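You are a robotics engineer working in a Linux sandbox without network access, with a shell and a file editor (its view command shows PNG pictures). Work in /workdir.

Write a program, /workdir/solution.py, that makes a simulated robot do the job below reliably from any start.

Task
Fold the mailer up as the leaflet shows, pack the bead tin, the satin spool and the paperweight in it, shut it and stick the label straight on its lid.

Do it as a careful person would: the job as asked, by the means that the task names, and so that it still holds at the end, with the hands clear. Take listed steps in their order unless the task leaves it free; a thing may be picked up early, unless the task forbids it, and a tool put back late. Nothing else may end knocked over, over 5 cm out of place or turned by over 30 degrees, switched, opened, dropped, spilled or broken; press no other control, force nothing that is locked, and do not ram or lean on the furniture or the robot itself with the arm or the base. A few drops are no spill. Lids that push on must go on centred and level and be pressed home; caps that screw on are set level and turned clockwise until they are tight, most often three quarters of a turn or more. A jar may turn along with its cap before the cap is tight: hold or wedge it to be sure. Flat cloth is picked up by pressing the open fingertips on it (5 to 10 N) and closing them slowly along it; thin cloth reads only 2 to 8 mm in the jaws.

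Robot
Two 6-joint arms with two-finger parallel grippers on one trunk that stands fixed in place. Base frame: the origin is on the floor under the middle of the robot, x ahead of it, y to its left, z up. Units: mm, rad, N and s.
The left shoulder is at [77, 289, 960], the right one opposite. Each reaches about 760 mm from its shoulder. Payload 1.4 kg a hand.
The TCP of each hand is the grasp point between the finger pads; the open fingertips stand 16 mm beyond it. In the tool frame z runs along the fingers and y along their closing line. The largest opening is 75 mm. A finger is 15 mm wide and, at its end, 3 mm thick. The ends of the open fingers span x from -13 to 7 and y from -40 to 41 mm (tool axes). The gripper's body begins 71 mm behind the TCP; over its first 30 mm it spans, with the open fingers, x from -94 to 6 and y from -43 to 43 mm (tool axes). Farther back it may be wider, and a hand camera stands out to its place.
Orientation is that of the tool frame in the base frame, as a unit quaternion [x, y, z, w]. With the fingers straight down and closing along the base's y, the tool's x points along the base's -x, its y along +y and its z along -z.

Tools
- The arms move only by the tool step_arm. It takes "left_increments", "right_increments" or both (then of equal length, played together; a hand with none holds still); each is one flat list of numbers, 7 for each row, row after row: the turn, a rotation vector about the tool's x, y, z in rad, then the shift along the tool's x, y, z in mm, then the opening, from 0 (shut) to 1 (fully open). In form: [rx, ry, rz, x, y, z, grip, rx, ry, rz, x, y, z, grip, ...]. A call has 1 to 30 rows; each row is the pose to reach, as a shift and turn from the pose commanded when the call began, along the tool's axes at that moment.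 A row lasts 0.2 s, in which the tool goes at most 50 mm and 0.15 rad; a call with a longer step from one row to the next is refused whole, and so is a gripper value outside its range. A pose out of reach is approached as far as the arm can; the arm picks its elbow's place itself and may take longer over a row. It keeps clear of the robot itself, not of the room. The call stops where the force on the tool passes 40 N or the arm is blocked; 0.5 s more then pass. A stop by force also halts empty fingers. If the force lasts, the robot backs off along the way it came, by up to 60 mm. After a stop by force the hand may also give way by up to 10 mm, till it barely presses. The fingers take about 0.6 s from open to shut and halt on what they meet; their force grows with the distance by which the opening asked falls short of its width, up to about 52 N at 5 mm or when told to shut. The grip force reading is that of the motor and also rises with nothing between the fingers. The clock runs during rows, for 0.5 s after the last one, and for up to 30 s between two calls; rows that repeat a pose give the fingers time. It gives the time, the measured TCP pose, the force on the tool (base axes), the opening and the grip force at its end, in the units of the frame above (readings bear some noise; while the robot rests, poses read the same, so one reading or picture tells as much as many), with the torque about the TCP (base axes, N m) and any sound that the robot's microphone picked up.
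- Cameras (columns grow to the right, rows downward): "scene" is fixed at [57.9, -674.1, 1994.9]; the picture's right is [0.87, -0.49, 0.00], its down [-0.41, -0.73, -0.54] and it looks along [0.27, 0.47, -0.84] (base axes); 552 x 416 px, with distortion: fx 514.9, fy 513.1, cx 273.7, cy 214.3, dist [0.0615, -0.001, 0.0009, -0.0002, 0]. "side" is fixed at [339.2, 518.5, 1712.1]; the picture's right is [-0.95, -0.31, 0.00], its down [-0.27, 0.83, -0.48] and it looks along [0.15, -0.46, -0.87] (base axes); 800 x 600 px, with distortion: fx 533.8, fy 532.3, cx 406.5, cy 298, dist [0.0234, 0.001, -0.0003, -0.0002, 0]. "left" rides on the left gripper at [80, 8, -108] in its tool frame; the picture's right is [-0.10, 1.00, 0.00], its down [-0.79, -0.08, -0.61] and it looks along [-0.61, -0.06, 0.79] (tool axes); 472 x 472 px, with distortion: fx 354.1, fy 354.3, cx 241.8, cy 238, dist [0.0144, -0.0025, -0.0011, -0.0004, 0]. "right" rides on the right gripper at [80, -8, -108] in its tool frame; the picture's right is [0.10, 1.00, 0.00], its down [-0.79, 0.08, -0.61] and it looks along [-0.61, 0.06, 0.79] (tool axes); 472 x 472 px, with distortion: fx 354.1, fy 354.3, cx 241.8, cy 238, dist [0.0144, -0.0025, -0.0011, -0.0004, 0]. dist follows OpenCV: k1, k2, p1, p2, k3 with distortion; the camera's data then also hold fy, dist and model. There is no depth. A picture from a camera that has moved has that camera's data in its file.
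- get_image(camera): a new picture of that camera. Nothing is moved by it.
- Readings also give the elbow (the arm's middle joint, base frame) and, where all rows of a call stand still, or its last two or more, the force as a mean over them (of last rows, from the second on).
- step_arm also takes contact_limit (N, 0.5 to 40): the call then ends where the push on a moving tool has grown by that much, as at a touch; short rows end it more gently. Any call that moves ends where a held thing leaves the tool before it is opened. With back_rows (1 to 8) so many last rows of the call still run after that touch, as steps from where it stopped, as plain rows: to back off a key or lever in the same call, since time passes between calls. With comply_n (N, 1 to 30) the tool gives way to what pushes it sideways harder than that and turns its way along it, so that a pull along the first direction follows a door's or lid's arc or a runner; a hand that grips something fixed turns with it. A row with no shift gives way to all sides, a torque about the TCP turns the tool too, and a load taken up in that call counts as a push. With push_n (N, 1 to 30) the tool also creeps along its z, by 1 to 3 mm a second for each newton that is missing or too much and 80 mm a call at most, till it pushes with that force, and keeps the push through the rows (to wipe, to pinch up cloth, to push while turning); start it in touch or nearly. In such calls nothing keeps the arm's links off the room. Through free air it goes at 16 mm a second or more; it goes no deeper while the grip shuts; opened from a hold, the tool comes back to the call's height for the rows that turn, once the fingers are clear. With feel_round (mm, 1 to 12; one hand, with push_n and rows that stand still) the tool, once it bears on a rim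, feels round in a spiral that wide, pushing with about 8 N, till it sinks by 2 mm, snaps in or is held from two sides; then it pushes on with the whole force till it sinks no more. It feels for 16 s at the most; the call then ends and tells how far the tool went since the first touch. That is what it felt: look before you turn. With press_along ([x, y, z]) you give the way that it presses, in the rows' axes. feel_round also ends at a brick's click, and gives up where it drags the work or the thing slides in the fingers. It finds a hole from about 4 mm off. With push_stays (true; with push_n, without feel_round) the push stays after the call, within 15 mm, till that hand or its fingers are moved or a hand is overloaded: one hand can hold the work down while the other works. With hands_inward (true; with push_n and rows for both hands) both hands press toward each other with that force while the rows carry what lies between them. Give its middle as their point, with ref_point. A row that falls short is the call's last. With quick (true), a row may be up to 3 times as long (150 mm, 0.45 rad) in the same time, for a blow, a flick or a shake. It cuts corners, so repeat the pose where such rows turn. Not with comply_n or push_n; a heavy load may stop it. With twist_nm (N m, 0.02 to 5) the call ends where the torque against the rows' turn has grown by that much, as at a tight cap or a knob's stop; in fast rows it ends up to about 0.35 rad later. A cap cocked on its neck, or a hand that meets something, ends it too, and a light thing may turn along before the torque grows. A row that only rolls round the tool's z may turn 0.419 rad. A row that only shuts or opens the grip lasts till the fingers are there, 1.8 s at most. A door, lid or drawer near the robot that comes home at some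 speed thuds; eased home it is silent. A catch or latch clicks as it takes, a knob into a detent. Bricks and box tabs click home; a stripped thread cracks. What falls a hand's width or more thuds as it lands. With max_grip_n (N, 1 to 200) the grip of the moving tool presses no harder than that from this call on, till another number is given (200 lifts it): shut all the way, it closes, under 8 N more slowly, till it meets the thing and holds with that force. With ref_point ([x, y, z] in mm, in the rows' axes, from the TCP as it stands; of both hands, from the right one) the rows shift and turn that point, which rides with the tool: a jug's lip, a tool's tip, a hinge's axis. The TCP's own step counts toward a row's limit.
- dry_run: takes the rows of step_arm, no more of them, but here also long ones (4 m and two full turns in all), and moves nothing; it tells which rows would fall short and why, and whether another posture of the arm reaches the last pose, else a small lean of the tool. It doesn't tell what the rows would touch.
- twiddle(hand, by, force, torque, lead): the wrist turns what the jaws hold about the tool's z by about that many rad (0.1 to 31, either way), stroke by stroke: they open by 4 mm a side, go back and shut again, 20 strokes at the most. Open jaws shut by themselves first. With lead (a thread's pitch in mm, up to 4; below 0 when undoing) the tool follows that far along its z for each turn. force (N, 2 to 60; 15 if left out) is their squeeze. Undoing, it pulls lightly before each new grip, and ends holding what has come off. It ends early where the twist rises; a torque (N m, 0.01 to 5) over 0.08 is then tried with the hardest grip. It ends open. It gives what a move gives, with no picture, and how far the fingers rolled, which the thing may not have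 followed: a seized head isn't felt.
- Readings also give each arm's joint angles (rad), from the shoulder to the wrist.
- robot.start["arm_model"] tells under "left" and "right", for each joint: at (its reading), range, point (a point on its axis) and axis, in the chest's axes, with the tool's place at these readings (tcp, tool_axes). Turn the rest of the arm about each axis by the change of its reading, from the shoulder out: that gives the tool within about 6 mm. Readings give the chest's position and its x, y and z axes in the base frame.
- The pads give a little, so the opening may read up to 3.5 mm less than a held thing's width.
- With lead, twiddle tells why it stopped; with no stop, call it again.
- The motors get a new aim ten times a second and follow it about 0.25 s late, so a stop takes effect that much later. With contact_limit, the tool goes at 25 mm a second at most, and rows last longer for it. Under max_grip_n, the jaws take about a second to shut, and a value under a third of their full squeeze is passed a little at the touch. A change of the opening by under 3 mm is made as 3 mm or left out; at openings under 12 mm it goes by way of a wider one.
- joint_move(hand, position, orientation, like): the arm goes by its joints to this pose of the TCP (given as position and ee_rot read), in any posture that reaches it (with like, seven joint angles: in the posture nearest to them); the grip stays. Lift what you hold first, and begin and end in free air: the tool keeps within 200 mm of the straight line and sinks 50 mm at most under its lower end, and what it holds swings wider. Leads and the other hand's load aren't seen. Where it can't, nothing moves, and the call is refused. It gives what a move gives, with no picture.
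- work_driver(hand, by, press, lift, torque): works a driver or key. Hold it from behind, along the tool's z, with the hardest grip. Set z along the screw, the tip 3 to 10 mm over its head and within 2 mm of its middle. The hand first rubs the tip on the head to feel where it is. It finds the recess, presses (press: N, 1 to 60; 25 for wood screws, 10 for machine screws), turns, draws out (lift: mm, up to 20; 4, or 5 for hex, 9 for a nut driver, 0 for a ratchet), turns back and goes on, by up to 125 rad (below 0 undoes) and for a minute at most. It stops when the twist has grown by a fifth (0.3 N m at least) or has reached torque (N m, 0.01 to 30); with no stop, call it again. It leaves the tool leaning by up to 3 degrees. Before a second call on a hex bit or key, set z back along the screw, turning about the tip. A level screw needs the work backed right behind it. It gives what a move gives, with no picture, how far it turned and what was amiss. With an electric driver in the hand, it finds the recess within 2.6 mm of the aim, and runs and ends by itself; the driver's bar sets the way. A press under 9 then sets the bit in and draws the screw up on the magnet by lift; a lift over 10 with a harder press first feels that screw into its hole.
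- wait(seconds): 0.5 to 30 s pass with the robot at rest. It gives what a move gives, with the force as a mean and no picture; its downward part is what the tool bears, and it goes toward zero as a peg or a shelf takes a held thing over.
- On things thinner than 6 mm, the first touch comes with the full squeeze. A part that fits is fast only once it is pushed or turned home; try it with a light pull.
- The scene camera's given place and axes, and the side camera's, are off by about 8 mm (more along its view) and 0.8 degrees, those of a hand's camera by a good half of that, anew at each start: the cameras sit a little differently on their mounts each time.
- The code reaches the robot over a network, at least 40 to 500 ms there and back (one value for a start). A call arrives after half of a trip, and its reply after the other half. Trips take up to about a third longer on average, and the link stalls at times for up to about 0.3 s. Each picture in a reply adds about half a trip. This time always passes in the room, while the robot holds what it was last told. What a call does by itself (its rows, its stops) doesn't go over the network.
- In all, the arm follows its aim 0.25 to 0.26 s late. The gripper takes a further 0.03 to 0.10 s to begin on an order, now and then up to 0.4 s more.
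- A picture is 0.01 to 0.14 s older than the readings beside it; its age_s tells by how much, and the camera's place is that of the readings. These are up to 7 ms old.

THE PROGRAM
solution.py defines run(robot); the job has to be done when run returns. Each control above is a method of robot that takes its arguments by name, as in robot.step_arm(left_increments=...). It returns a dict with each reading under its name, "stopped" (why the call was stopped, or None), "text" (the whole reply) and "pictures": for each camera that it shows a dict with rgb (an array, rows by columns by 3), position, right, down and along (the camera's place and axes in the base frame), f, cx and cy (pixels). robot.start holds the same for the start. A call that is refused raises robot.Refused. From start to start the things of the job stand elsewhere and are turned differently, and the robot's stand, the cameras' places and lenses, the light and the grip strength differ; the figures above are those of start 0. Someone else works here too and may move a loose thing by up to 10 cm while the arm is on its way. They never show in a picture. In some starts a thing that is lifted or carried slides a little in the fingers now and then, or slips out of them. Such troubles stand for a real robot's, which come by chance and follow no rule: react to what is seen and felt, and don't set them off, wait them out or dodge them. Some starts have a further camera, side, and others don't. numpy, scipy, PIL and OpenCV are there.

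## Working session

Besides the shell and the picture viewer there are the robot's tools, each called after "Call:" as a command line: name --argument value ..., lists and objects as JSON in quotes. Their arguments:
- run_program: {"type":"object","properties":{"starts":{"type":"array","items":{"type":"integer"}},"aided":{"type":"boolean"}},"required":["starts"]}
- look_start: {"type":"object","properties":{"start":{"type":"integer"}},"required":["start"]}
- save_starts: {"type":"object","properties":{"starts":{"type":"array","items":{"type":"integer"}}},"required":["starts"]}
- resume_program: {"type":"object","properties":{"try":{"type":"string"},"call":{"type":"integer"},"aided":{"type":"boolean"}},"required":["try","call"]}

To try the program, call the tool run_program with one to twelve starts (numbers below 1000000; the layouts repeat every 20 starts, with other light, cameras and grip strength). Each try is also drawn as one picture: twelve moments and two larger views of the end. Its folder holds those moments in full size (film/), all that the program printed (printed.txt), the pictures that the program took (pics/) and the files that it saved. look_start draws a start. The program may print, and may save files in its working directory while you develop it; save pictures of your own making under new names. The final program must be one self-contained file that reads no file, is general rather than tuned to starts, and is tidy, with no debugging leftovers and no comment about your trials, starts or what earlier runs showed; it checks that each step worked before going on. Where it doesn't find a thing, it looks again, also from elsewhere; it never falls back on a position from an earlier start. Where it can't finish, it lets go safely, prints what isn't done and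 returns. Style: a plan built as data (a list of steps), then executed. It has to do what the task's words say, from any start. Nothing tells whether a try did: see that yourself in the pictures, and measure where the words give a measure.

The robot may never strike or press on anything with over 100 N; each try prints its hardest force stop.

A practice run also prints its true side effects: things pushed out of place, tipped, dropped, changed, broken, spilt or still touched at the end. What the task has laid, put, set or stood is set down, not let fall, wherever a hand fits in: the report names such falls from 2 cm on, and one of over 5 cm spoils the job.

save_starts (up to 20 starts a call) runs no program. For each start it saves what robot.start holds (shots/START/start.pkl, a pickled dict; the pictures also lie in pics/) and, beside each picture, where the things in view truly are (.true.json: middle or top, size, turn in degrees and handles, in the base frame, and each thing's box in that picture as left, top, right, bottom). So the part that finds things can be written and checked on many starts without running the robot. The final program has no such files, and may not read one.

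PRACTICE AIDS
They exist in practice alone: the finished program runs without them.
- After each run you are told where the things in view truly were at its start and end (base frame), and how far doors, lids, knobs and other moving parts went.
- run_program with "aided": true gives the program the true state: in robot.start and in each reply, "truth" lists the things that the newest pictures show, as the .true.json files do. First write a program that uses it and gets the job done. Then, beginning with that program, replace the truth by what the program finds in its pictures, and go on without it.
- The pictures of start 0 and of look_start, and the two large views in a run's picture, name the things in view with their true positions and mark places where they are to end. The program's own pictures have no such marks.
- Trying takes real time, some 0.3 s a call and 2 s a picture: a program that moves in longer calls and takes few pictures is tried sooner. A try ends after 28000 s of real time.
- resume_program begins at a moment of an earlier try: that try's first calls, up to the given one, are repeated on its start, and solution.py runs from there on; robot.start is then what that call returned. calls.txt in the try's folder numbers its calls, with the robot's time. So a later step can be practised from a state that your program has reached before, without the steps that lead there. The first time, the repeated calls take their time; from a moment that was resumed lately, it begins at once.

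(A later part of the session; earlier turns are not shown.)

Call:
run_program --starts '[48,69,79,80,81,82,85,87]' --aided true

```text
start 48: the program ran to its end; ended at 365 s after 177 calls; force stops 0; side effects: none; picture: runs/097_start48/film.png
truly, at the start (base frame, mm): mailer middle [362.0, 151.0, 741.0], turned -53.0 degrees; bead tin middle [358.0, -192.0, 758.0], turned -102.0 degrees; mailer inside top [365.0, 154.0, 743.0], turned -53.0 degrees; satin spool middle [274.0, -165.0, 758.0], turned -102.0 degrees; paperweight middle [445.0, -206.0, 758.0], turned -96.0 degrees; label middle [279.0, 497.0, 815.0], turned -116.0 degrees; mailer left outer wall middle [289.0, 247.0, 741.0], turned to -0.0 degrees (shut 90.0, open 0.0); mailer left wall top middle [268.0, 275.0, 741.0], turned to 0.0 degrees (shut 90.0, open 0.0); mailer left back ear middle [363.0, 289.0, 741.0], turned to 0.0 degrees (shut 90.0, open 0.0); mailer left inner wall middle [247.0, 302.0, 741.0], turned to 0.0 degrees (shut 90.0, open 0.0); mailer left front ear middle [229.0, 187.0, 741.0], turned to -0.0 degrees (shut 90.0, open 0.0); mailer back wall middle [430.0, 203.0, 741.0], turned to -0.0 degrees (shut 90.0, open 0.0); mailer front wall middle [294.0, 100.0, 741.0], turned to 0.0 degrees (shut 90.0, open 0.0); mailer left lid wing middle [436.0, 334.0, 741.0], turned to 0.0 degrees (shut 90.0, open 0.0); mailer lid middle [497.0, 254.0, 741.0], turned to -0.0 degrees (shut 90.0, open 0.0); label feeder middle [313.0, 480.0, 777.0], turned -116.0 degrees
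truly, at the end (base frame, mm): mailer middle [338.0, 144.0, 741.0], turned -97.0 degrees; bead tin middle [358.0, -192.0, 758.0], turned -102.0 degrees; mailer inside top [342.0, 143.0, 743.0], turned -97.0 degrees; satin spool middle [274.0, -165.0, 758.0], turned -102.0 degrees; paperweight middle [445.0, -206.0, 758.0], turned -96.0 degrees; label middle [279.0, 497.0, 815.0], turned -116.0 degrees; mailer left front ear middle [268.0, 262.0, 742.0], turned to 0.0 degrees (shut 90.0, open 0.0); mailer left inner wall middle [361.0, 326.0, 760.0], turned to 28.4 degrees (shut 90.0, open 0.0); mailer right inner wall middle [315.0, -38.0, 762.0], turned to 7.4 degrees (shut 90.0, open 0.0); mailer left wall top middle [358.0, 297.0, 742.0], turned to 6.2 degrees (shut 90.0, open 0.0); label feeder middle [313.0, 480.0, 777.0], turned -116.0 degrees; mailer left outer wall middle [353.0, 263.0, 741.0], turned to -0.0 degrees (shut 90.0, open 0.0); mailer front wall middle [254.0, 154.0, 742.0], turned to 0.1 degrees (shut 90.0, open 0.0); mailer right wall top middle [319.0, -10.0, 743.0], turned to 26.1 degrees (shut 90.0, open 0.0); mailer right front ear middle [241.0, 46.0, 742.0], turned to 0.0 degrees (shut 90.0, open 0.0); mailer right outer wall middle [323.0, 25.0, 742.0], turned to 0.0 degrees (shut 90.0, open 0.0)
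truly, parts that move: mailer left outer wall turns from 90 (shut) to 0 (open) degrees: -0 at the start, -0.1 to 4 on the way, -0 at the end; mailer left wall top turns from 90 (shut) to 0 (open) degrees: 0 at the start, 0 to 22.4 on the way, 6.2 at the end; mailer left back ear turns from 90 (shut) to 0 (open) degrees: 0 at the start, 0 to 0 on the way, 0 at the end; mailer left inner wall turns from 90 (shut) to 0 (open) degrees: 0 at the start, 0 to 65.6 on the way, 28.4 at the end; mailer left front ear turns from 90 (shut) to 0 (open) degrees: -0 at the start, -0 to -0 on the way, 0 at the end; mailer back wall turns from 90 (shut) to 0 (open) degrees: -0 at the start, -0 to 0.1 on the way, 0 at the end; mailer front wall turns from 90 (shut) to 0 (open) degrees: 0 at the start, 0 to 0.1 on the way, 0.1 at the end; mailer left lid wing turns from 90 (shut) to 0 (open) degrees: 0 at the start, 0 to 0 on the way, 0 at the end
END

start 69: the program ran to its end; ended at 269 s after 121 calls; force stops 0; side effects: none; picture: runs/097_start69/film.png
truly, at the start (base frame, mm): mailer middle [413.0, 211.0, 741.0], turned -97.0 degrees; bead tin middle [463.0, -108.0, 758.0], turned -90.0 degrees; mailer inside top [417.0, 210.0, 743.0], turned -97.0 degrees; satin spool middle [375.0, -98.0, 758.0], turned -90.0 degrees; paperweight middle [551.0, -104.0, 758.0], turned -84.0 degrees; label middle [430.0, 530.0, 815.0], turned -120.0 degrees; mailer front wall middle [328.0, 222.0, 741.0], turned to 0.0 degrees (shut 90.0, open 0.0); mailer left front ear middle [343.0, 329.0, 741.0], turned to -0.0 degrees (shut 90.0, open 0.0); mailer left outer wall middle [428.0, 330.0, 741.0], turned to -0.0 degrees (shut 90.0, open 0.0); mailer left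 wall top middle [433.0, 364.0, 741.0], turned to 0.0 degrees (shut 90.0, open 0.0); mailer left inner wall middle [437.0, 398.0, 741.0], turned to 0.0 degrees (shut 90.0, open 0.0); mailer right front ear middle [315.0, 114.0, 741.0], turned to -0.0 degrees (shut 90.0, open 0.0); mailer back wall middle [498.0, 200.0, 741.0], turned to -0.0 degrees (shut 90.0, open 0.0); mailer left back ear middle [510.0, 308.0, 741.0], turned to 0.0 degrees (shut 90.0, open 0.0); mailer right outer wall middle [397.0, 92.0, 741.0], turned to -0.0 degrees (shut 90.0, open 0.0); mailer right wall top middle [393.0, 57.0, 741.0], turned to 0.0 degrees (shut 90.0, open 0.0)
truly, at the end (base frame, mm): mailer middle [413.0, 211.0, 741.0], turned -97.0 degrees; bead tin middle [463.0, -108.0, 758.0], turned -90.0 degrees; mailer inside top [417.0, 210.0, 743.0], turned -97.0 degrees; satin spool middle [375.0, -98.0, 758.0], turned -90.0 degrees; paperweight middle [551.0, -104.0, 758.0], turned -84.0 degrees; label middle [430.0, 530.0, 815.0], turned -120.0 degrees; mailer left front ear middle [343.0, 330.0, 742.0], turned to 0.0 degrees (shut 90.0, open 0.0); mailer left wall top middle [433.0, 364.0, 742.0], turned to -0.0 degrees (shut 90.0, open 0.0); mailer right inner wall middle [389.0, 29.0, 762.0], turned to 4.3 degrees (shut 90.0, open 0.0); mailer left outer wall middle [428.0, 330.0, 742.0], turned to 0.0 degrees (shut 90.0, open 0.0); mailer left inner wall middle [437.0, 398.0, 742.0], turned to -0.0 degrees (shut 90.0, open 0.0); mailer front wall middle [328.0, 222.0, 742.0], turned to 0.0 degrees (shut 90.0, open 0.0); label feeder middle [463.0, 510.0, 777.0], turned -120.0 degrees; mailer right front ear middle [315.0, 114.0, 742.0], turned to 0.0 degrees (shut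 90.0, open 0.0); mailer right wall top middle [393.0, 58.0, 744.0], turned to 26.9 degrees (shut 90.0, open 0.0); mailer right outer wall middle [397.0, 92.0, 742.0], turned to 0.7 degrees (shut 90.0, open 0.0)
truly, parts that move: mailer front wall turns from 90 (shut) to 0 (open) degrees: 0 at the start, 0 to 0 on the way, 0 at the end; mailer left front ear turns from 90 (shut) to 0 (open) degrees: -0 at the start, -0 to -0 on the way, 0 at the end; mailer left outer wall turns from 90 (shut) to 0 (open) degrees: -0 at the start, -0 to -0 on the way, 0 at the end; mailer left wall top turns from 90 (shut) to 0 (open) degrees: 0 at the start, 0 to 0 on the way, -0 at the end; mailer left inner wall turns from 90 (shut) to 0 (open) degrees: 0 at the start, 0 to 0 on the way, -0 at the end; mailer right front ear turns from 90 (shut) to 0 (open) degrees: -0 at the start, -0 to -0 on the way, 0 at the end; mailer back wall turns from 90 (shut) to 0 (open) degrees: -0 at the start, -0 to -0 on the way, 0 at the end; mailer left back ear turns from 90 (shut) to 0 (open) degrees: 0 at the start, 0 to 0 on the way, 0 at the end
EXC

start 79: the program ran to its end; ended at 196 s after 107 calls; force stops 0; side effects: none; picture: runs/097_start79/film.png
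truly, at the start (base frame, mm): mailer middle [303.0, 193.0, 741.0], turned -57.0 degrees; bead tin middle [375.0, -124.0, 758.0], turned -83.0 degrees; mailer inside top [307.0, 195.0, 743.0], turned -57.0 degrees; satin spool middle [287.0, -126.0, 758.0], turned -83.0 degrees; paperweight middle [462.0, -109.0, 758.0], turned -77.0 degrees; label middle [299.0, 531.0, 815.0], turned -95.0 degrees; mailer left outer wall middle [238.0, 293.0, 741.0], turned to -0.0 degrees (shut 90.0, open 0.0); mailer left back ear middle [314.0, 330.0, 741.0], turned to 0.0 degrees (shut 90.0, open 0.0); mailer back wall middle [375.0, 240.0, 741.0], turned to -0.0 degrees (shut 90.0, open 0.0); mailer left wall top middle [219.0, 322.0, 741.0], turned to 0.0 degrees (shut 90.0, open 0.0); mailer left front ear middle [173.0, 238.0, 741.0], turned to -0.0 degrees (shut 90.0, open 0.0); mailer left inner wall middle [200.0, 351.0, 741.0], turned to 0.0 degrees (shut 90.0, open 0.0); mailer front wall middle [232.0, 146.0, 741.0], turned to 0.0 degrees (shut 90.0, open 0.0); mailer left lid wing middle [390.0, 369.0, 741.0], turned to 0.0 degrees (shut 90.0, open 0.0); mailer lid middle [445.0, 286.0, 741.0], turned to -0.0 degrees (shut 90.0, open 0.0); mailer right back ear middle [433.0, 148.0, 741.0], turned to 0.0 degrees (shut 90.0, open 0.0)
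truly, at the end (base frame, mm): mailer middle [303.0, 193.0, 741.0], turned -57.0 degrees; bead tin middle [375.0, -124.0, 758.0], turned -83.0 degrees; mailer inside top [307.0, 195.0, 743.0], turned -57.0 degrees; satin spool middle [287.0, -126.0, 758.0], turned -83.0 degrees; paperweight middle [462.0, -109.0, 758.0], turned -77.0 degrees; label middle [299.0, 531.0, 815.0], turned -95.0 degrees; mailer left back ear middle [314.0, 330.0, 742.0], turned to 0.0 degrees (shut 90.0, open 0.0); label feeder middle [337.0, 528.0, 777.0], turned -95.0 degrees; mailer left inner wall middle [200.0, 351.0, 742.0], turned to -0.0 degrees (shut 90.0, open 0.0); mailer left wall top middle [219.0, 322.0, 742.0], turned to -0.0 degrees (shut 90.0, open 0.0); mailer left outer wall middle [238.0, 293.0, 742.0], turned to 0.0 degrees (shut 90.0, open 0.0); mailer left lid wing middle [390.0, 369.0, 742.0], turned to 0.0 degrees (shut 90.0, open 0.0); mailer right front ear middle [293.0, 56.0, 742.0], turned to -0.0 degrees (shut 90.0, open 0.0); mailer right inner wall middle [405.0, 37.0, 757.0], turned to 11.0 degrees (shut 90.0, open 0.0); mailer back wall middle [375.0, 240.0, 742.0], turned to 0.0 degrees (shut 90.0, open 0.0); mailer left front ear middle [173.0, 238.0, 742.0], turned to 0.0 degrees (shut 90.0, open 0.0)
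truly, parts that move: mailer left outer wall turns from 90 (shut) to 0 (open) degrees: -0 at the start, -0 to -0 on the way, 0 at the end; mailer left back ear turns from 90 (shut) to 0 (open) degrees: 0 at the start, 0 to 0 on the way, 0 at the end; mailer back wall turns from 90 (shut) to 0 (open) degrees: -0 at the start, -0 to -0 on the way, 0 at the end; mailer left wall top turns from 90 (shut) to 0 (open) degrees: 0 at the start, 0 to 0 on the way, -0 at the end; mailer left front ear turns from 90 (shut) to 0 (open) degrees: -0 at the start, -0 to -0 on the way, 0 at the end; mailer left inner wall turns from 90 (shut) to 0 (open) degrees: 0 at the start, 0 to 0 on the way, -0 at the end; mailer front wall turns from 90 (shut) to 0 (open) degrees: 0 at the start, 0 to 0 on the way, 0 at the end; mailer left lid wing turns from 90 (shut) to 0 (open) degrees: 0 at the start, 0 to 0 on the way, 0 at the end
EXC

start 80: the program ran to its end; ended at 265 s after 134 calls; force stops 0; side effects: none; picture: runs/097_start80/film.png
truly, at the start (base frame, mm): mailer middle [403.0, 73.0, 741.0], turned -71.0 degrees; bead tin middle [478.0, -280.0, 758.0], turned -98.0 degrees; mailer inside top [407.0, 75.0, 743.0], turned -71.0 degrees; satin spool middle [392.0, -260.0, 758.0], turned -98.0 degrees; paperweight middle [565.0, -287.0, 758.0], turned -92.0 degrees; label middle [434.0, 377.0, 815.0], turned -93.0 degrees; mailer front wall middle [322.0, 46.0, 741.0], turned to 0.0 degrees (shut 90.0, open 0.0); mailer left front ear middle [289.0, 150.0, 741.0], turned to -0.0 degrees (shut 90.0, open 0.0); mailer right front ear middle [358.0, -56.0, 741.0], turned to -0.0 degrees (shut 90.0, open 0.0); mailer left outer wall middle [365.0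, 187.0, 741.0], turned to -0.0 degrees (shut 90.0, open 0.0); mailer left wall top middle [354.0, 220.0, 741.0], turned to 0.0 degrees (shut 90.0, open 0.0); mailer left inner wall middle [343.0, 253.0, 741.0], turned to 0.0 degrees (shut 90.0, open 0.0); mailer right outer wall middle [441.0, -40.0, 741.0], turned to -0.0 degrees (shut 90.0, open 0.0); mailer back wall middle [484.0, 101.0, 741.0], turned to -0.0 degrees (shut 90.0, open 0.0); mailer left back ear middle [448.0, 203.0, 741.0], turned to 0.0 degrees (shut 90.0, open 0.0); mailer right wall top middle [452.0, -73.0, 741.0], turned to 0.0 degrees (shut 90.0, open 0.0)
truly, at the end (base frame, mm): mailer middle [403.0, 73.0, 741.0], turned -71.0 degrees; bead tin middle [478.0, -280.0, 758.0], turned -98.0 degrees; mailer inside top [407.0, 74.0, 743.0], turned -71.0 degrees; satin spool middle [392.0, -260.0, 758.0], turned -98.0 degrees; paperweight middle [565.0, -287.0, 758.0], turned -92.0 degrees; label middle [434.0, 377.0, 815.0], turned -93.0 degrees; mailer left inner wall middle [344.0, 249.0, 759.0], turned to 7.7 degrees (shut 90.0, open 0.0); mailer left wall top middle [354.0, 220.0, 743.0], turned to 20.2 degrees (shut 90.0, open 0.0); mailer left front ear middle [289.0, 150.0, 742.0], turned to 0.0 degrees (shut 90.0, open 0.0); mailer left outer wall middle [365.0, 187.0, 742.0], turned to 0.5 degrees (shut 90.0, open 0.0); mailer right front ear middle [358.0, -57.0, 742.0], turned to 0.0 degrees (shut 90.0, open 0.0); label feeder middle [472.0, 375.0, 777.0], turned -93.0 degrees; mailer right inner wall middle [462.0, -101.0, 760.0], turned to 9.2 degrees (shut 90.0, open 0.0); mailer front wall middle [322.0, 46.0, 742.0], turned to 0.0 degrees (shut 90.0, open 0.0); mailer left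 back ear middle [448.0, 203.0, 742.0], turned to 0.0 degrees (shut 90.0, open 0.0); mailer right wall top middle [452.0, -73.0, 743.0], turned to 21.9 degrees (shut 90.0, open 0.0)
truly, parts that move: mailer front wall turns from 90 (shut) to 0 (open) degrees: 0 at the start, 0 to 0 on the way, 0 at the end; mailer left front ear turns from 90 (shut) to 0 (open) degrees: -0 at the start, -0 to -0 on the way, 0 at the end; mailer right front ear turns from 90 (shut) to 0 (open) degrees: -0 at the start, -0 to -0 on the way, 0 at the end; mailer left outer wall turns from 90 (shut) to 0 (open) degrees: -0 at the start, -0 to 6 on the way, 0.5 at the end; mailer left wall top turns from 90 (shut) to 0 (open) degrees: 0 at the start, -0.4 to 45.6 on the way, 20.2 at the end; mailer left inner wall turns from 90 (shut) to 0 (open) degrees: 0 at the start, -0.2 to 21.9 on the way, 7.7 at the end; mailer right outer wall turns from 90 (shut) to 0 (open) degrees: -0 at the start, -0.1 to 5.3 on the way, 0 at the end; mailer back wall turns from 90 (shut) to 0 (open) degrees: -0 at the start, -0 to -0 on the way, 0 at the end
END

start 81: the program ran to its end; ended at 440 s after 183 calls; force stops 0; side effects: none; picture: runs/097_start81/film.png
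truly, at the start (base frame, mm): mailer middle [327.0, 89.0, 741.0], turned -99.0 degrees; bead tin middle [379.0, -203.0, 758.0], turned -76.0 degrees; mailer inside top [331.0, 89.0, 743.0], turned -99.0 degrees; satin spool middle [291.0, -215.0, 758.0], turned -76.0 degrees; paperweight middle [463.0, -178.0, 758.0], turned -70.0 degrees; label middle [277.0, 418.0, 815.0], turned -96.0 degrees; mailer right inner wall middle [298.0, -98.0, 741.0], turned to 0.0 degrees (shut 90.0, open 0.0); mailer right wall top middle [304.0, -64.0, 741.0], turned to 0.0 degrees (shut 90.0, open 0.0); order picking board middle [378.0, -198.0, 744.0], turned -76.0 degrees; mailer right outer wall middle [309.0, -29.0, 741.0], turned to -0.0 degrees (shut 90.0, open 0.0); mailer right back ear middle [394.0, -31.0, 741.0], turned to 0.0 degrees (shut 90.0, open 0.0); mailer left front ear middle [260.0, 210.0, 741.0], turned to -0.0 degrees (shut 90.0, open 0.0); mailer left outer wall middle [345.0, 208.0, 741.0], turned to -0.0 degrees (shut 90.0, open 0.0); mailer front wall middle [242.0, 102.0, 741.0], turned to 0.0 degrees (shut 90.0, open 0.0); mailer right front ear middle [227.0, -6.0, 741.0], turned to -0.0 degrees (shut 90.0, open 0.0); mailer left wall top middle [350.0, 243.0, 741.0], turned to 0.0 degrees (shut 90.0, open 0.0)
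truly, at the end (base frame, mm): mailer middle [347.0, 107.0, 741.0], turned -98.0 degrees; bead tin middle [379.0, -203.0, 758.0], turned -76.0 degrees; mailer inside top [351.0, 107.0, 743.0], turned -98.0 degrees; satin spool middle [291.0, -215.0, 758.0], turned -76.0 degrees; paperweight middle [463.0, -178.0, 758.0], turned -70.0 degrees; label middle [277.0, 418.0, 815.0], turned -96.0 degrees; label feeder middle [314.0, 414.0, 777.0], turned -96.0 degrees; mailer left inner wall middle [374.0, 289.0, 760.0], turned to 28.0 degrees (shut 90.0, open 0.0); mailer left front ear middle [280.0, 227.0, 742.0], turned to 0.0 degrees (shut 90.0, open 0.0); mailer left wall top middle [370.0, 260.0, 742.0], turned to 7.2 degrees (shut 90.0, open 0.0); mailer left outer wall middle [365.0, 226.0, 741.0], turned to -0.0 degrees (shut 90.0, open 0.0); mailer right inner wall middle [320.0, -80.0, 742.0], turned to -0.0 degrees (shut 90.0, open 0.0); mailer right wall top middle [325.0, -46.0, 742.0], turned to -0.2 degrees (shut 90.0, open 0.0); mailer right outer wall middle [330.0, -11.0, 742.0], turned to 0.1 degrees (shut 90.0, open 0.0); mailer right front ear middle [248.0, 12.0, 742.0], turned to 0.0 degrees (shut 90.0, open 0.0); mailer front wall middle [263.0, 120.0, 742.0], turned to 0.1 degrees (shut 90.0, open 0.0)
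truly, parts that move: mailer right inner wall turns from 90 (shut) to 0 (open) degrees: 0 at the start, -0.5 to 7 on the way, -0 at the end; mailer right wall top turns from 90 (shut) to 0 (open) degrees: 0 at the start, -0.5 to 7.3 on the way, -0.2 at the end; mailer right outer wall turns from 90 (shut) to 0 (open) degrees: -0 at the start, -0 to 4.4 on the way, 0.1 at the end; mailer right back ear turns from 90 (shut) to 0 (open) degrees: 0 at the start, 0 to 0 on the way, 0 at the end; mailer left front ear turns from 90 (shut) to 0 (open) degrees: -0 at the start, -0 to -0 on the way, 0 at the end; mailer left outer wall turns from 90 (shut) to 0 (open) degrees: -0 at the start, -0.1 to 3.2 on the way, -0 at the end; mailer front wall turns from 90 (shut) to 0 (open) degrees: 0 at the start, 0 to 0.1 on the way, 0.1 at the end; mailer right front ear turns from 90 (shut) to 0 (open) degrees: -0 at the start, -0 to -0 on the way, 0 at the end
END

start 82: the program ran to its end; ended at 451 s after 207 calls; force stops 0; side effects: none; picture: runs/097_start82/film.png
truly, at the start (base frame, mm): mailer middle [299.0, 158.0, 741.0], turned -79.0 degrees; bead tin middle [390.0, -183.0, 758.0], turned 67.0 degrees; mailer inside top [303.0, 159.0, 743.0], turned -79.0 degrees; satin spool middle [468.0, -225.0, 758.0], turned 67.0 degrees; paperweight middle [307.0, -154.0, 758.0], turned 73.0 degrees; label middle [341.0, 496.0, 815.0], turned -86.0 degrees; mailer back wall middle [383.0, 174.0, 741.0], turned to -0.0 degrees (shut 90.0, open 0.0); mailer left back ear middle [361.0, 280.0, 741.0], turned to 0.0 degrees (shut 90.0, open 0.0); mailer left outer wall middle [277.0, 276.0, 741.0], turned to -0.0 degrees (shut 90.0, open 0.0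); mailer lid middle [465.0, 189.0, 741.0], turned to -0.0 degrees (shut 90.0, open 0.0); mailer left wall top middle [270.0, 310.0, 741.0], turned to 0.0 degrees (shut 90.0, open 0.0); mailer left lid wing middle [447.0, 288.0, 741.0], turned to 0.0 degrees (shut 90.0, open 0.0); mailer front wall middle [215.0, 142.0, 741.0], turned to 0.0 degrees (shut 90.0, open 0.0); mailer right back ear middle [401.0, 67.0, 741.0], turned to 0.0 degrees (shut 90.0, open 0.0); mailer left front ear middle [196.0, 249.0, 741.0], turned to -0.0 degrees (shut 90.0, open 0.0); mailer right outer wall middle [321.0, 40.0, 741.0], turned to -0.0 degrees (shut 90.0, open 0.0)
truly, at the end (base frame, mm): mailer middle [331.0, 186.0, 741.0], turned -108.0 degrees; bead tin middle [390.0, -183.0, 758.0], turned 67.0 degrees; mailer inside top [335.0, 185.0, 743.0], turned -108.0 degrees; satin spool middle [468.0, -225.0, 758.0], turned 67.0 degrees; paperweight middle [307.0, -154.0, 758.0], turned 73.0 degrees; label middle [341.0, 496.0, 815.0], turned -86.0 degrees; mailer left front ear middle [286.0, 316.0, 742.0], turned to 0.0 degrees (shut 90.0, open 0.0); mailer left inner wall middle [389.0, 360.0, 760.0], turned to 27.1 degrees (shut 90.0, open 0.0); label feeder middle [379.0, 498.0, 777.0], turned -86.0 degrees; mailer left wall top middle [380.0, 333.0, 742.0], turned to 7.0 degrees (shut 90.0, open 0.0); mailer left outer wall middle [369.0, 300.0, 741.0], turned to -0.0 degrees (shut 90.0, open 0.0); mailer right inner wall middle [271.0, 7.0, 742.0], turned to 0.1 degrees (shut 90.0, open 0.0); mailer front wall middle [250.0, 213.0, 742.0], turned to 0.1 degrees (shut 90.0, open 0.0); mailer right wall top middle [282.0, 39.0, 742.0], turned to 0.3 degrees (shut 90.0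, open 0.0); mailer right outer wall middle [293.0, 72.0, 742.0], turned to 0.1 degrees (shut 90.0, open 0.0); mailer right back ear middle [376.0, 56.0, 742.0], turned to 0.0 degrees (shut 90.0, open 0.0)
truly, parts that move: mailer back wall turns from 90 (shut) to 0 (open) degrees: -0 at the start, -0 to -0 on the way, 0 at the end; mailer left back ear turns from 90 (shut) to 0 (open) degrees: 0 at the start, 0 to 0 on the way, 0 at the end; mailer left outer wall turns from 90 (shut) to 0 (open) degrees: -0 at the start, -0.1 to 3.7 on the way, -0 at the end; mailer lid turns from 90 (shut) to 0 (open) degrees: -0 at the start, -0 to -0 on the way, -0 at the end; mailer left wall top turns from 90 (shut) to 0 (open) degrees: 0 at the start, 0 to 23.3 on the way, 7 at the end; mailer left lid wing turns from 90 (shut) to 0 (open) degrees: 0 at the start, 0 to 0 on the way, 0 at the end; mailer front wall turns from 90 (shut) to 0 (open) degrees: 0 at the start, 0 to 0.1 on the way, 0.1 at the end; mailer right back ear turns from 90 (shut) to 0 (open) degrees: 0 at the start, 0 to 0 on the way, 0 at the end
crease the right side: the card's edge keeps slipping off the finger
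END

start 85: the program ran to its end; ended at 255 s after 125 calls; force stops 0; side effects: none; picture: runs/097_start85/film.png
truly, at the start (base frame, mm): mailer middle [456.0, 39.0, 741.0], turned -70.0 degrees; bead tin middle [451.0, -263.0, 758.0], turned -81.0 degrees; mailer inside top [460.0, 40.0, 743.0], turned -70.0 degrees; satin spool middle [362.0, -267.0, 758.0], turned -81.0 degrees; paperweight middle [537.0, -245.0, 758.0], turned -75.0 degrees; label middle [385.0, 387.0, 815.0], turned -107.0 degrees; label feeder middle [421.0, 376.0, 777.0], turned -107.0 degrees; mailer left inner wall middle [391.0, 217.0, 741.0], turned to 0.0 degrees (shut 90.0, open 0.0); mailer left wall top middle [403.0, 184.0, 741.0], turned to 0.0 degrees (shut 90.0, open 0.0); order picking board middle [450.0, -258.0, 744.0], turned -81.0 degrees; mailer left outer wall middle [415.0, 152.0, 741.0], turned to -0.0 degrees (shut 90.0, open 0.0); mailer left front ear middle [340.0, 112.0, 741.0], turned to -0.0 degrees (shut 90.0, open 0.0); mailer left back ear middle [498.0, 170.0, 741.0], turned to 0.0 degrees (shut 90.0, open 0.0)
truly, at the end (base frame, mm): mailer middle [411.0, 58.0, 741.0], turned -94.0 degrees; bead tin middle [451.0, -263.0, 758.0], turned -81.0 degrees; mailer inside top [415.0, 58.0, 743.0], turned -94.0 degrees; satin spool middle [362.0, -267.0, 758.0], turned -81.0 degrees; paperweight middle [537.0, -245.0, 758.0], turned -75.0 degrees; label middle [385.0, 387.0, 815.0], turned -107.0 degrees; mailer left front ear middle [335.0, 173.0, 742.0], turned to 0.0 degrees (shut 90.0, open 0.0); mailer right inner wall middle [398.0, -124.0, 761.0], turned to 18.5 degrees (shut 90.0, open 0.0); label feeder middle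 [421.0, 376.0, 777.0], turned -107.0 degrees; mailer right front ear middle [319.0, -44.0, 742.0], turned to 0.0 degrees (shut 90.0, open 0.0); mailer left inner wall middle [425.0, 247.0, 742.0], turned to 0.0 degrees (shut 90.0, open 0.0); mailer left wall top middle [422.0, 213.0, 742.0], turned to 0.1 degrees (shut 90.0, open 0.0); mailer right wall top middle [400.0, -96.0, 742.0], turned to 16.0 degrees (shut 90.0, open 0.0); mailer left outer wall middle [420.0, 178.0, 742.0], turned to 0.0 degrees (shut 90.0, open 0.0); mailer right outer wall middle [402.0, -61.0, 742.0], turned to 0.0 degrees (shut 90.0, open 0.0); mailer front wall middle [326.0, 65.0, 742.0], turned to 0.0 degrees (shut 90.0, open 0.0)
truly, parts that move: mailer left inner wall turns from 90 (shut) to 0 (open) degrees: 0 at the start, 0 to 0 on the way, 0 at the end; mailer left wall top turns from 90 (shut) to 0 (open) degrees: 0 at the start, 0 to 0.1 on the way, 0.1 at the end; mailer left outer wall turns from 90 (shut) to 0 (open) degrees: -0 at the start, -0 to -0 on the way, 0 at the end; mailer left front ear turns from 90 (shut) to 0 (open) degrees: -0 at the start, -0 to -0 on the way, 0 at the end; mailer left back ear turns from 90 (shut) to 0 (open) degrees: 0 at the start, 0 to 0 on the way, 0 at the end; mailer right front ear turns from 90 (shut) to 0 (open) degrees: -0 at the start, -0 to -0 on the way, 0 at the end; mailer right inner wall turns from 90 (shut) to 0 (open) degrees: 0 at the start, 0 to 43 on the way, 18.5 at the end; mailer left lid wing turns from 90 (shut) to 0 (open) degrees: 0 at the start, 0 to 0 on the way, 0 at the end
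EXC

start 87: the program ran to its end; ended at 252 s after 120 calls; force stops 0; side effects: none; picture: runs/097_start87/film.png
truly, at the start (base frame, mm): mailer middle [324.0, 187.0, 741.0], turned -78.0 degrees; bead tin middle [297.0, -205.0, 758.0], turned -94.0 degrees; mailer inside top [328.0, 188.0, 743.0], turned -78.0 degrees; satin spool middle [209.0, -190.0, 758.0], turned -94.0 degrees; paperweight middle [385.0, -205.0, 758.0], turned -88.0 degrees; label middle [332.0, 489.0, 815.0], turned -88.0 degrees; mailer right front ear middle [264.0, 64.0, 741.0], turned to -0.0 degrees (shut 90.0, open 0.0); mailer right inner wall middle [363.0, 2.0, 741.0], turned to 0.0 degrees (shut 90.0, open 0.0); mailer right wall top middle [356.0, 36.0, 741.0], turned to 0.0 degrees (shut 90.0, open 0.0); mailer right outer wall middle [349.0, 70.0, 741.0], turned to -0.0 degrees (shut 90.0, open 0.0); mailer left outer wall middle [299.0, 305.0, 741.0], turned to -0.0 degrees (shut 90.0, open 0.0); mailer front wall middle [241.0, 170.0, 741.0], turned to 0.0 degrees (shut 90.0, open 0.0); mailer left front ear middle [219.0, 276.0, 741.0], turned to -0.0 degrees (shut 90.0, open 0.0); mailer back wall middle [408.0, 205.0, 741.0], turned to -0.0 degrees (shut 90.0, open 0.0); mailer left back ear middle [384.0, 311.0, 741.0], turned to 0.0 degrees (shut 90.0, open 0.0); mailer left wall top middle [292.0, 339.0, 741.0], turned to 0.0 degrees (shut 90.0, open 0.0)
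truly, at the end (base frame, mm): mailer middle [324.0, 187.0, 741.0], turned -78.0 degrees; bead tin middle [297.0, -205.0, 758.0], turned -94.0 degrees; mailer inside top [328.0, 188.0, 743.0], turned -78.0 degrees; satin spool middle [209.0, -190.0, 758.0], turned -94.0 degrees; paperweight middle [385.0, -205.0, 758.0], turned -88.0 degrees; label middle [332.0, 489.0, 815.0], turned -88.0 degrees; mailer left inner wall middle [285.0, 372.0, 742.0], turned to -0.0 degrees (shut 90.0, open 0.0); mailer left wall top middle [292.0, 339.0, 742.0], turned to -0.0 degrees (shut 90.0, open 0.0); mailer left outer wall middle [299.0, 305.0, 742.0], turned to 0.0 degrees (shut 90.0, open 0.0); mailer left front ear middle [219.0, 276.0, 742.0], turned to 0.0 degrees (shut 90.0, open 0.0); label feeder middle [370.0, 490.0, 777.0], turned -88.0 degrees; mailer left back ear middle [384.0, 311.0, 742.0], turned to 0.0 degrees (shut 90.0, open 0.0); mailer right inner wall middle [362.0, 8.0, 761.0], turned to 7.1 degrees (shut 90.0, open 0.0); mailer right front ear middle [264.0, 63.0, 742.0], turned to -0.0 degrees (shut 90.0, open 0.0); mailer front wall middle [241.0, 170.0, 742.0], turned to 0.0 degrees (shut 90.0, open 0.0); mailer right wall top middle [356.0, 36.0, 743.0], turned to 25.3 degrees (shut 90.0, open 0.0)
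truly, parts that move: mailer right front ear turns from 90 (shut) to 0 (open) degrees: -0 at the start, -0 to -0 on the way, -0 at the end; mailer right inner wall turns from 90 (shut) to 0 (open) degrees: 0 at the start, 0 to 20.1 on the way, 7.1 at the end; mailer right wall top turns from 90 (shut) to 0 (open) degrees: 0 at the start, -0.2 to 54.3 on the way, 25.3 at the end; mailer right outer wall turns from 90 (shut) to 0 (open) degrees: -0 at the start, -0.1 to 4.8 on the way, 0 at the end; mailer left outer wall turns from 90 (shut) to 0 (open) degrees: -0 at the start, -0 to -0 on the way, 0 at the end; mailer front wall turns from 90 (shut) to 0 (open) degrees: 0 at the start, 0 to 0 on the way, 0 at the end; mailer left front ear turns from 90 (shut) to 0 (open) degrees: -0 at the start, -0 to -0 on the way, 0 at the end; mailer back wall turns from 90 (shut) to 0 (open) degrees: -0 at the start, -0 to -0 on the way, 0 at the end
EXC
```

```bash
cd /workdir && cat src/45_look.py src/34_find.py src/70_pack.py
```

```text
    # ------------------------------------------------------------ looking

    def rest_pose(self, arm):
        """Where a hand waits, and its camera sees the whole mailer from its own side, from as far off as its reach allows."""
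        y = 40 * round(self.box.p[1] / 40)
        if (arm.name, y) not in self.rests:
            poses, costs, target = [], [], vec(385, y, TABLE + 50)
            for bearing, rise, distance, roll in product(range(110, 146, 5), range(38, 51, 3), range(380, 501, 15), (-10, 0, 10)):
                ray = -turn(Z, arm.side * bearing) @ vec(cosd(rise), 0, sind(rise))
                R = turn(ray, roll) @ hand(arm.side * bearing + 180, 64 - rise, arm.side * bearing + 180)
                poses.append(Pose(target - distance * ray - R @ arm.true_mount().p, R))
                costs.append(((bearing - 120) / 10) ** 2 + ((rise - 46) / 4) ** 2 + (roll / 12) ** 2 - distance / 20)
            self.rests[arm.name, y] = poses[np.argmin(np.where(arm.posture(poses)[1] > 0.1, costs, np.inf))]
        return self.rests[arm.name, y]

    def resting(self, arm):
        return np.linalg.norm(arm.goal.p - self.rest_pose(arm).p) < 12

    def view(self, name):
        """A picture with its camera's true place."""
        camera, arm = self.picture(name), getattr(self, name, None)
        camera.pose = arm.pose * arm.true_mount() if arm else self.fixed.get(name, camera.pose)
        hide_robot(camera, self.arms)
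        if self.woods.get(name) is None:
            self.woods[name] = camera.wood(80)
        if self.woods[name] is None:
            camera.free[:] = 0
        else:
            camera.balance(self.woods[name])
        return camera

    def views(self):
        for arm in self.arms:
            if not self.resting(arm):
                self.leave(arm)
        self.settle()
        return [self.view(name) for name in ("left", "right", *self.fixed)]

    def aside(self, arm, wide):
        return arm.sweep(Pose((300, arm.side * wide, 960), hand(arm.side * 10)), OPENING)

    def find_blank(self):
        """Take the hands aside, and find the flat blank and, by it, the fixed cameras."""
        names, self.fixed = [name for name in self.robot.start["pictures"] if name not in ("left", "right")], {}
        for wide in (430, 520, 330):
            self.play({arm: self.aside(arm, wide) for arm in self.arms})
            cameras = [self.view(name) for name in names]
            half = [point for cut in CUTS for point in cut]
            score, self.box = spot(cameras, "mailer", TABLE, np.array(half + [(x, -y) for x, y in half[::-1]]), range(-60, 61, 2), 20,
                                   lambda grid: grid[..., 0] > 150)
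            for name, camera in zip(names, cameras):
                share, placed, _ = place_camera(camera, self.box, [np.zeros(6)], (14, 8, 5, 3), (0.015, 8))
                LOG(' blank', name, round(score, 2), round(share, 2), self.box.p, round(self.box.yaw))
                if share > 0.4:
                    self.fixed[name] = placed.pose
            if self.fixed:
                return cameras
        raise Failed("the mailer is not to be seen")

    def view_poses(self, arm, count):
        """Joint readings from which a hand sees the blank well, as unlike each other as its reach allows."""
        rng = np.random.default_rng(0)
        poses = []
        for _ in range(600):
            R = hand(rng.uniform(-110, 110)) @ turn(Y, rng.uniform(-5, 35)) @ turn(X, rng.uniform(-25, 25))
            target = self.box((rng.uniform(-20, 90), rng.uniform(-60, 60), 0))
            pose = Pose(target - R @ (unit(vec(-0.4, 0, 0.92)) * rng.uniform(230, 300) + vec(80, 0, -124)), R)
            if pose.p[2] > 835 and pose.p[0] > 270 and self.box.inv()(pose.p)[0] < 150:
                poses.append(pose)
        q, room = arm.posture(poses)
        q = q[room > 0.12]
        scaled = q * vec(2, 2, 1.5, 2, 2, 1)
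        chosen = [int(np.argmin(np.abs(q[:, 5]) + np.abs(q[:, 4] - 1.57)))]
        while len(chosen) < min(count, len(q)):
            chosen.append(int(np.linalg.norm(scaled[:, None] - scaled[chosen], axis=2).min(axis=1).argmax()))
        return q[sorted(chosen, key=lambda i: q[i, 5])]

    def calibrate(self, arm):
        """Look at the blank from many postures, last from the hand's place of rest, and fit the arm's errors to that."""
        views, seeds = [], [vec(a, b, 0, 0, 0, 0) for a in (0, -2, 2) for b in (0, -2, 2)]
        arm.errors = ARM_PRIOR[0].copy()
        for q in [*self.view_poses(arm, 9), None]:
            self.play({arm: arm.sweep(self.rest_pose(arm)) if q is None else arm.sweep_joints(q)})
            self.settle()
            camera = self.picture(arm.name).at(arm.pose * arm.true_mount())
            share, placed, edges = place_camera(camera, self.box, seeds, (30 if len(views) < 3 else 14, 14, 8, 5, 4))
            if share > 0.62:
                views.append((arm.q, arm.drift, placed, edges))
                fit_arm(arm, views, self.box)
        misfit = fit_arm(arm, views, self.box, finger_ends([v[2] for v in views], arm.true_mount())) if len(views) > 5 else np.inf
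        LOG(arm.name, len(views), round(misfit, 2), (arm.errors - ARM_PRIOR[0]) / ARM_PRIOR[1])
        if misfit > 2.5:
            raise Failed(f"the {arm.name} hand's pictures of the blank do not fit together")

    def on_table(self, grid):
        return (self.edge.inv()(grid)[..., 0] > 10) & (self.things["leaflet"].distance(grid) > 10) & (grid[..., 0] < self.things["leaflet"].pose.p[0] + 40)

    def survey(self, cameras):
        """Find the table's edge and what stands round the mailer."""
        blank = self.box(FLAT_EDGES[0])[:, 0]
        self.edge = spot(cameras, "table", TABLE, np.array([(30, 260), (0, 260), (0, -260), (30, -260)]), range(-12, 13, 2), 30,
                         lambda grid: (np.abs(grid[..., 0] - blank.min() + 35) < 50) & (np.abs(grid[..., 1] - self.box.p[1]) < 40))[1]
        foot = spot(cameras, "leaflet", TABLE, np.array([(60, 205), (0, 205), (0, -205), (60, -205)]), range(-12, 13, 2), 30,
                    lambda grid: (grid[..., 0] > blank.max()) & (np.abs(grid[..., 1] - self.box.p[1]) < 130))[1]
        self.things = {"leaflet": Slab(foot * Pose(R=turn(Y, -66)), [(-20, 260), (340, 260), (340, -260), (-20, -260)], -100, 4)}
        self.find_items(cameras)
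        row = np.array([self.items[name].p for name in ITEMS])
        along = np.linalg.svd(row - row.mean(axis=0))[2][0]
        self.things["board"] = block(flat(*row.mean(axis=0)[:2], np.degrees(np.arctan2(along[1], along[0]))), 133, 63, BOARD + 1)
        self.find_feeder(cameras)
        LOG(' survey edge', self.edge.p, round(self.edge.yaw), 'foot', foot.p, round(foot.yaw), 'board', self.things["board"].pose.p, round(self.things["board"].pose.yaw))

    def find_items(self, cameras):
        """Find each thing to pack: near where it was, or else near the others, or else wherever the right hand reaches."""
        for name in (name for name in ITEMS if name not in self.done):
            places = [(self.items[name].p, 140)] if name in self.items else [(pose.p, 240) for pose in self.items.values()]
            for near, within in places + [(self.right.points[0] * vec(1, 1, 0) + TABLE * Z, 650)]:
                score, pose = spot(cameras, name, TABLE + 22, closed(26 * np.array(ROUND)), [0], 14,
                                   lambda grid: self.on_table(grid) & (np.linalg.norm(grid - near, axis=2) < within))
                LOG('  item', name, round(score, 2), solid_error(name, pose))
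                if score > 0.08:
                    self.note_item(name, pose)
                    break
            if name not in self.items:
                raise Failed(f"the {name} is not to be seen")

    def note_item(self, name, pose):
        on_board = "board" not in self.things or self.things["board"].distance(vec(*pose.p[:2], TABLE)) < 0
        self.items[name] = flat(*pose.p[:2], pose.yaw, TABLE + ITEM + BOARD * on_board)
        self.things[name] = Slab(flat(*pose.p[:2], 0), 29 * np.array(ROUND[::3]), -50, ITEM + BOARD)

    def find_feeder(self, cameras):
        """Find the label's feeder, and look at the label from above."""
        arm, square = self.left, 62 * np.array([(1, 1), (1, -1), (-1, -1), (-1, 1)])
        score, feeder = spot(cameras, "feeder", TABLE + FEEDER / 2, closed(square), range(-45, 45, 10), 20,
                             lambda grid: self.on_table(grid) & (self.edge.inv()(grid)[..., 0] > 50))
        LOG('  feeder', round(score, 2), feeder.p)
        self.things["feeder"] = block(flat(*feeder.p[:2], feeder.yaw), 80, 80, FEEDER + 1)
        near, mount = flat(feeder.p[0] - 25, feeder.p[1], 0, TABLE + FEEDER), arm.true_mount()
        Rs = [hand(yaw) @ turn(Y, lean) for lean in (0, 10, -10, 20, -20) for yaw in (0, 25, -25, 50)]
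        poses = [Pose(near.p - R @ (mount.p + 270 * unit(vec(-0.34, 0, 0.94))), R) for R in Rs]
        self.travel(arm, poses[np.argmax(np.minimum(arm.posture(poses)[1], 0.15))], OPENING)
        self.settle()
        self.items["label"] = find_solid(self.view(arm.name), "label", LABEL, 0, near, range(-60, 61, 5))
        self.things["feeder"] = block(self.items["label"] * Pose((39, 0, -FEEDER)), 62, 62, FEEDER + 1)

    def set_up(self):
        def measure():
            cameras = self.find_blank()
            for arm in self.arms:
                self.calibrate(arm)
                if arm is self.left:
                    self.play({arm: self.aside(arm, 480)})
            self.play({self.left: self.left.sweep(self.rest_pose(self.left))})
            for name, camera in zip([name for name in self.robot.start["pictures"] if name not in ("left", "right")], cameras):
                camera.pose = self.fixed.get(name, camera.pose)
            self.survey(cameras + self.views())
            self.done.add("set up")

        return 0, measure

    def backdrop(self, camera):
        """Where a picture shows the leaflet, or what lies beyond the table's edge."""
        grid = camera.on_level(np.mgrid[:camera.lit.shape[0]:8, :camera.lit.shape[1]:8][::-1].reshape(2, -1).T, TABLE)
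        return cv2.resize(np.uint8(~self.on_table(grid)).reshape(-(-camera.lit.shape[0] // 8), -1), camera.lit.shape[::-1])

    def estimate(self, cameras):
        """See where the mailer is and how its creases stand, starting from what should have become of it."""
        sights, box, angles = [Sight(camera, self.backdrop(camera)) for camera in cameras], self.box, self.angles
        if "floor" in self.stirred:
            box = seek_place(sights, box, angles, 16)
        angles = seek_angles(sights, box, angles, self.stirred | {"back wall"}, 2)
        for _ in range(3):
            box, angles = refine(sights, seek_place(sights, box, angles, 8), angles)
            angles, before = seek_angles(sights, box, angles, HINGES, 8), angles
            if angles == before:
                break
        self.box, self.angles = box, {**angles, "floor": 0.0}
        for side in (side for side in SIDES if angles[side + " outer wall"] > 80):
            self.angles.update({name: 90.0 for name in HINGES if side in name and ("wall" in name or "ear" in name and angles[name] > 45)})

    def look(self):
        self.cameras = self.views()
        self.estimate(self.cameras)
        self.stirred = set()


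# ---------------------------------------------------------------- finding things

BOARD, ITEM, FEEDER = 9.0, 18.0, 75.0       # heights
ROUND = [(cosd(a), sind(a)) for a in range(0, 360, 15)]
ITEMS = {"satin spool": 25 * np.array(ROUND), "bead tin": 24 * np.array(ROUND), "paperweight": 24 * np.array([(1, 1), (1, -1), (-1, -1), (-1, 1)])}
LABEL = np.array([(45, 30), (45, -30), (-45, -30), (-45, 30)])
# How like each thing a pixel is, from -1 to 1 once clipped, by how much redder, bluer and lighter it is than the table.
LOOKS = {"mailer": lambda red, blue, light: (red + blue - 0.26) / 0.12,
         "table": lambda red, blue, light: (light + 0.5) / 0.2,
         "leaflet": lambda red, blue, light: np.minimum(blue - 0.1, 0.1 - red) / 0.06,
         "feeder": lambda red, blue, light: np.minimum(-light - 0.7, blue) / 0.2,
         "label": lambda red, blue, light: np.minimum((light + 0.45) / 0.2, (blue - 0.1) / 0.05),
         "bead tin": lambda red, blue, light: (-red - 0.42) / 0.2,
         "satin spool": lambda red, blue, light: (-blue - 0.36) / 0.2,
         "paperweight": lambda red, blue, light: (blue - 0.54) / 0.15}


def likeness(camera, name):
    return np.clip(LOOKS[name](*camera.tint.transpose(2, 0, 1)), -1, 1)


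def hide_robot(camera, arms):
    """Mark where the arms stand in a picture."""
    camera.free = np.ones_like(camera.lit)
    for arm in arms:
        pose = arm.pose
        body = [(x, y, z) for x in (-94, 8) for y in (-62, 62) for z in (-84, -100)]
        own = np.linalg.norm((pose * arm.true_mount()).p - camera.pose.p) < 30
        for part in [finger_edges(arm.opening, side)[0] for side in (-1, 1)] + [body] if own else []:
            hull = cv2.convexHull(np.int32(camera.project(pose(part))))
            cv2.fillPoly(camera.free, [hull], 0)
            cv2.polylines(camera.free, [hull], True, 0, 14)
        centres, radii = arm_balls(arm, [(arm.q, arm.grip)])
        for centre, radius in zip(camera.pose.inv()(centres[0]), radii + 14) if not own else []:
            if centre[2] > 100:
                cv2.circle(camera.free, camera.pixels(centre).astype(int).tolist(), int(camera.focal[0] * radius / centre[2]), 0, -1)
    camera.free[[0, -1]] = camera.free[:, [0, -1]] = 0


def spot(cameras, name, z, outline, yaws, rim, allowed):
    """Slide an outline over a map of what the pictures show at a height: (how well it fits at best, its pose there)."""
    grid = level_grid(z)
    seen = np.array([camera.sample(camera.free, grid) for camera in cameras], np.float32)
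    evidence = (seen * [camera.sample(likeness(camera, name), grid) for camera in cameras]).sum(axis=0) / (seen.sum(axis=0) + 0.3)
    half, best = int((np.linalg.norm(outline, axis=1).max() + rim) / CELL), (-np.inf,)
    for yaw in yaws:
        shape, corners = np.zeros((2 * half + 1,) * 2, np.float32), np.int32((outline @ turn(Z, yaw)[:2, :2].T / CELL + half)[:, ::-1].round())
        cv2.polylines(shape, [corners], False, -1, int(2 * rim / CELL))
        cv2.fillPoly(shape, [corners], 1)
        shape = np.where(shape > 0, 1 / np.sum(shape > 0), shape / np.sum(shape < 0)).astype(np.float32)
        score = cv2.filter2D(evidence, -1, shape, borderType=cv2.BORDER_CONSTANT) / 2
        score[~allowed(grid)] = -1
        i, j = np.unravel_index(score.argmax(), score.shape)
        best = max(best, (score[i, j], *grid[i, j, :2], yaw))
    return best[0], flat(*best[1:], z)


def closed(outline):
    return np.vstack([outline, outline[:1]])


def fit_solid(camera, name, outline, height, pose):
    """Move an upright prism, given by its top, till its rim fits a picture: (the share of the rim that fits, its pose).
    Rounded edges may make it look smaller all round."""
    image, corners = likeness(camera, name), np.array([(x, y, z) for z in (0, -height) for x, y in outline])
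    for reach in (16, 10, 6, 4):
        hull = corners[cv2.convexHull(np.float32(camera.project(pose(corners))), returnPoints=False)[:, 0]]
        sides = [(a, b) for a, b in zip(hull, np.roll(hull, -1, axis=0)) if np.linalg.norm(b - a) > 1]
        points, along = np.swapaxes([(a + (b - a) * t, unit(b - a)) for a, b in sides
                                     for t in np.linspace(0, 1, 3 + int(np.linalg.norm(b - a) / 4))[1:-1]], 0, 1)
        heights, pixels, normals = camera.steps(image, pose(points), along @ pose.R.T, (points + Z * height / 2) @ pose.R.T, reach)
        fit = least_squares(lambda v: np.r_[((camera.project((pose * flat(*v[:3], 0))(points)) - pixels) * normals).sum(axis=1)[heights > 0.2] - v[3], v / 10],
                            np.zeros(4), loss="cauchy", f_scale=reach / 5)
        pose = pose * flat(*fit.x[:3], 0)
    return np.sum(np.abs(fit.fun[:-4]) < 2.5) / len(points), pose


def find_solid(camera, name, outline, height, near, yaws):
    """Where a picture shows a thing, within a hand's width of where it is thought to be."""
    rough = spot([camera], name, near.p[2], closed(outline), yaws, 12, lambda grid: np.linalg.norm(grid - near.p, axis=2) < 130)[1]
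    share, pose = fit_solid(camera, name, outline, height, rough)
    LOG('  solid', name, round(share, 2), pose.p, round(pose.yaw, 1), solid_error(name, pose))
    if share < 0.4:
        raise Failed(f"the {name} is not to be seen where it should be")
    return pose

    # ------------------------------------------------------------ packing

    def grasp_key(self, name):
        """The Key in which the right hand takes a thing by its sides, leaning so that it will fit into the mailer."""
        item = self.items[name]
        keys = [(self.right, Key(Pose(item.p - 12 * Z, hand(yaw) @ STOOP), OPENING), abs(yaw - 90 - self.box.yaw) / 60)
                for yaw in wrap(item.yaw + np.arange(0, 360, 90 if name == "paperweight" else 15))]
        return self.best_key(keys, [name, "board"])[2]

    def see_item(self, name, near):
        self.settle()
        return find_solid(self.view("right"), name, ITEMS[name], ITEM, near, range(-45, 45, 10) if name == "paperweight" else [0])

    def pick(self, name):
        """Go over a thing, and look till it is where the hand is headed for. Then lift it."""
        arm = self.right
        for _ in range(4):
            before = self.items[name]
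            self.travel(arm, self.grasp_key(name).backed(60).pose, OPENING)
            self.note_item(name, self.see_item(name, before))
            if np.linalg.norm(self.items[name].p - before.p) < 10 and abs(wrap(self.items[name].yaw - before.yaw, 90)) < 15:
                break
        key = self.reach(arm, self.grasp_key(name)); show(self, 'at', arm)
        self.move(arm, 0.0, *[key.pose] * 7, max_grip_n=20); show(self, 'grip', arm)
        if not 42 < arm.opening < 54:
            raise Failed(f"the fingers have not got the {name} squarely")
        arm.load = 28.0
        del self.things[name]
        self.move(arm, key.pose.shifted(70 * Z), step=12); show(self, 'up', arm)

    def in_mailer(self, points):
        return np.all(np.abs(self.box.inv()(points)[..., :2]) < (HALF_X, HALF_Y), axis=-1)

    def set_down(self, name, place, rim, over):
        """Lower what the right hand holds into the mailer till it rests, and let go. If it slips, it lies under the hand."""
        arm, near = self.right, place.shifted(12 * Z)
        try:
            self.travel(arm, over)
            self.move(arm, rim, near, near, step=8); show(self, 'over', arm)
            down = place.shifted(near.p - arm.pose.p)
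            self.move(arm, down, down.shifted(-3 * Z), down.shifted(-3 * Z), step=3); show(self, 'down', arm)
        finally:
            arm.load, self.items[name] = 0.0, flat(*arm.pose.p[:2], 0, TABLE + ITEM)
        self.move(arm, arm.opening + 9, *[arm.goal] * 3, down.shifted(rim.p - place.p), over, OPENING, over, over, step=10, max_grip_n=200); show(self, 'out', arm)

    def pack(self, name, y, layer):
        """Take a thing from the board, set it down in the mailer, and look that it is there."""
        def put():
            self.find_items(self.cameras)
            if self.in_mailer(self.items[name].p):
                self.things.pop(name, None)
                self.travel(arm, over, OPENING)
            else:
                self.pick(name)
                self.set_down(name, place, rim, over)
            self.settle()
            score, _ = spot([self.view(arm.name)], name, place.p[2] + 12, closed(26 * np.array(ROUND)), [0], 10, self.in_mailer); LOG('  packed', name, round(score, 2), solid_error(name, _)); items_in_box(self)
            if score > 0.08 or self.tries["pack the " + name] >= 2:
                self.done.add(name)

        arm, place = self.right, self.box * Pose((-2, y, CARD + ITEM * layer + 6), hand(90) @ STOOP)
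        rim, over = place.shifted((64 - ITEM * layer) * Z), place.shifted(self.box.R @ vec(-10, 0, 82 - ITEM * layer))
        room = self.rate(arm, [Key(pose, 56) for pose in (place, place.towards(rim, 0.5), rim, over)], ["floor"])
        LOG('  place', room)
        return 16 - min(16, room[0]), put
```

```bash
cd /workdir && for s in 48 69 79 80 81 82 85 87; do echo "=== $s"; grep -A12 '^EXC' runs/097_start$s/log.txt | tail -8 | cut -c1-200; done; cat lg.sh
```

```text
=== 48
=== 69
=== 79
=== 80
=== 81
=== 82
=== 85
=== 87
#!/bin/bash
# lg.sh rundir pattern [lines] : the log of one step
cd /workdir; d=$(ls -d runs/$1* | head -1); awk -v p="$2" '/^##/{on=($0~p)} on' $d/log.txt | grep -vE "call [0-9]+ \[.stops so far[^]]*\] None" | sed -E "s/np.float64//g; s/([0-9]\.[0-9])[0-9]{4,}/\1/g; s/,74[0-9] (-?[0-9]+) t0/ \1/; s/ op0.0//; s/\[ +/[/g; s/  +/ /g" | grep -vE "${X:-^ (look|lag|slide)}" | cut -c1-${W:-190} | head -${3:-40}
```

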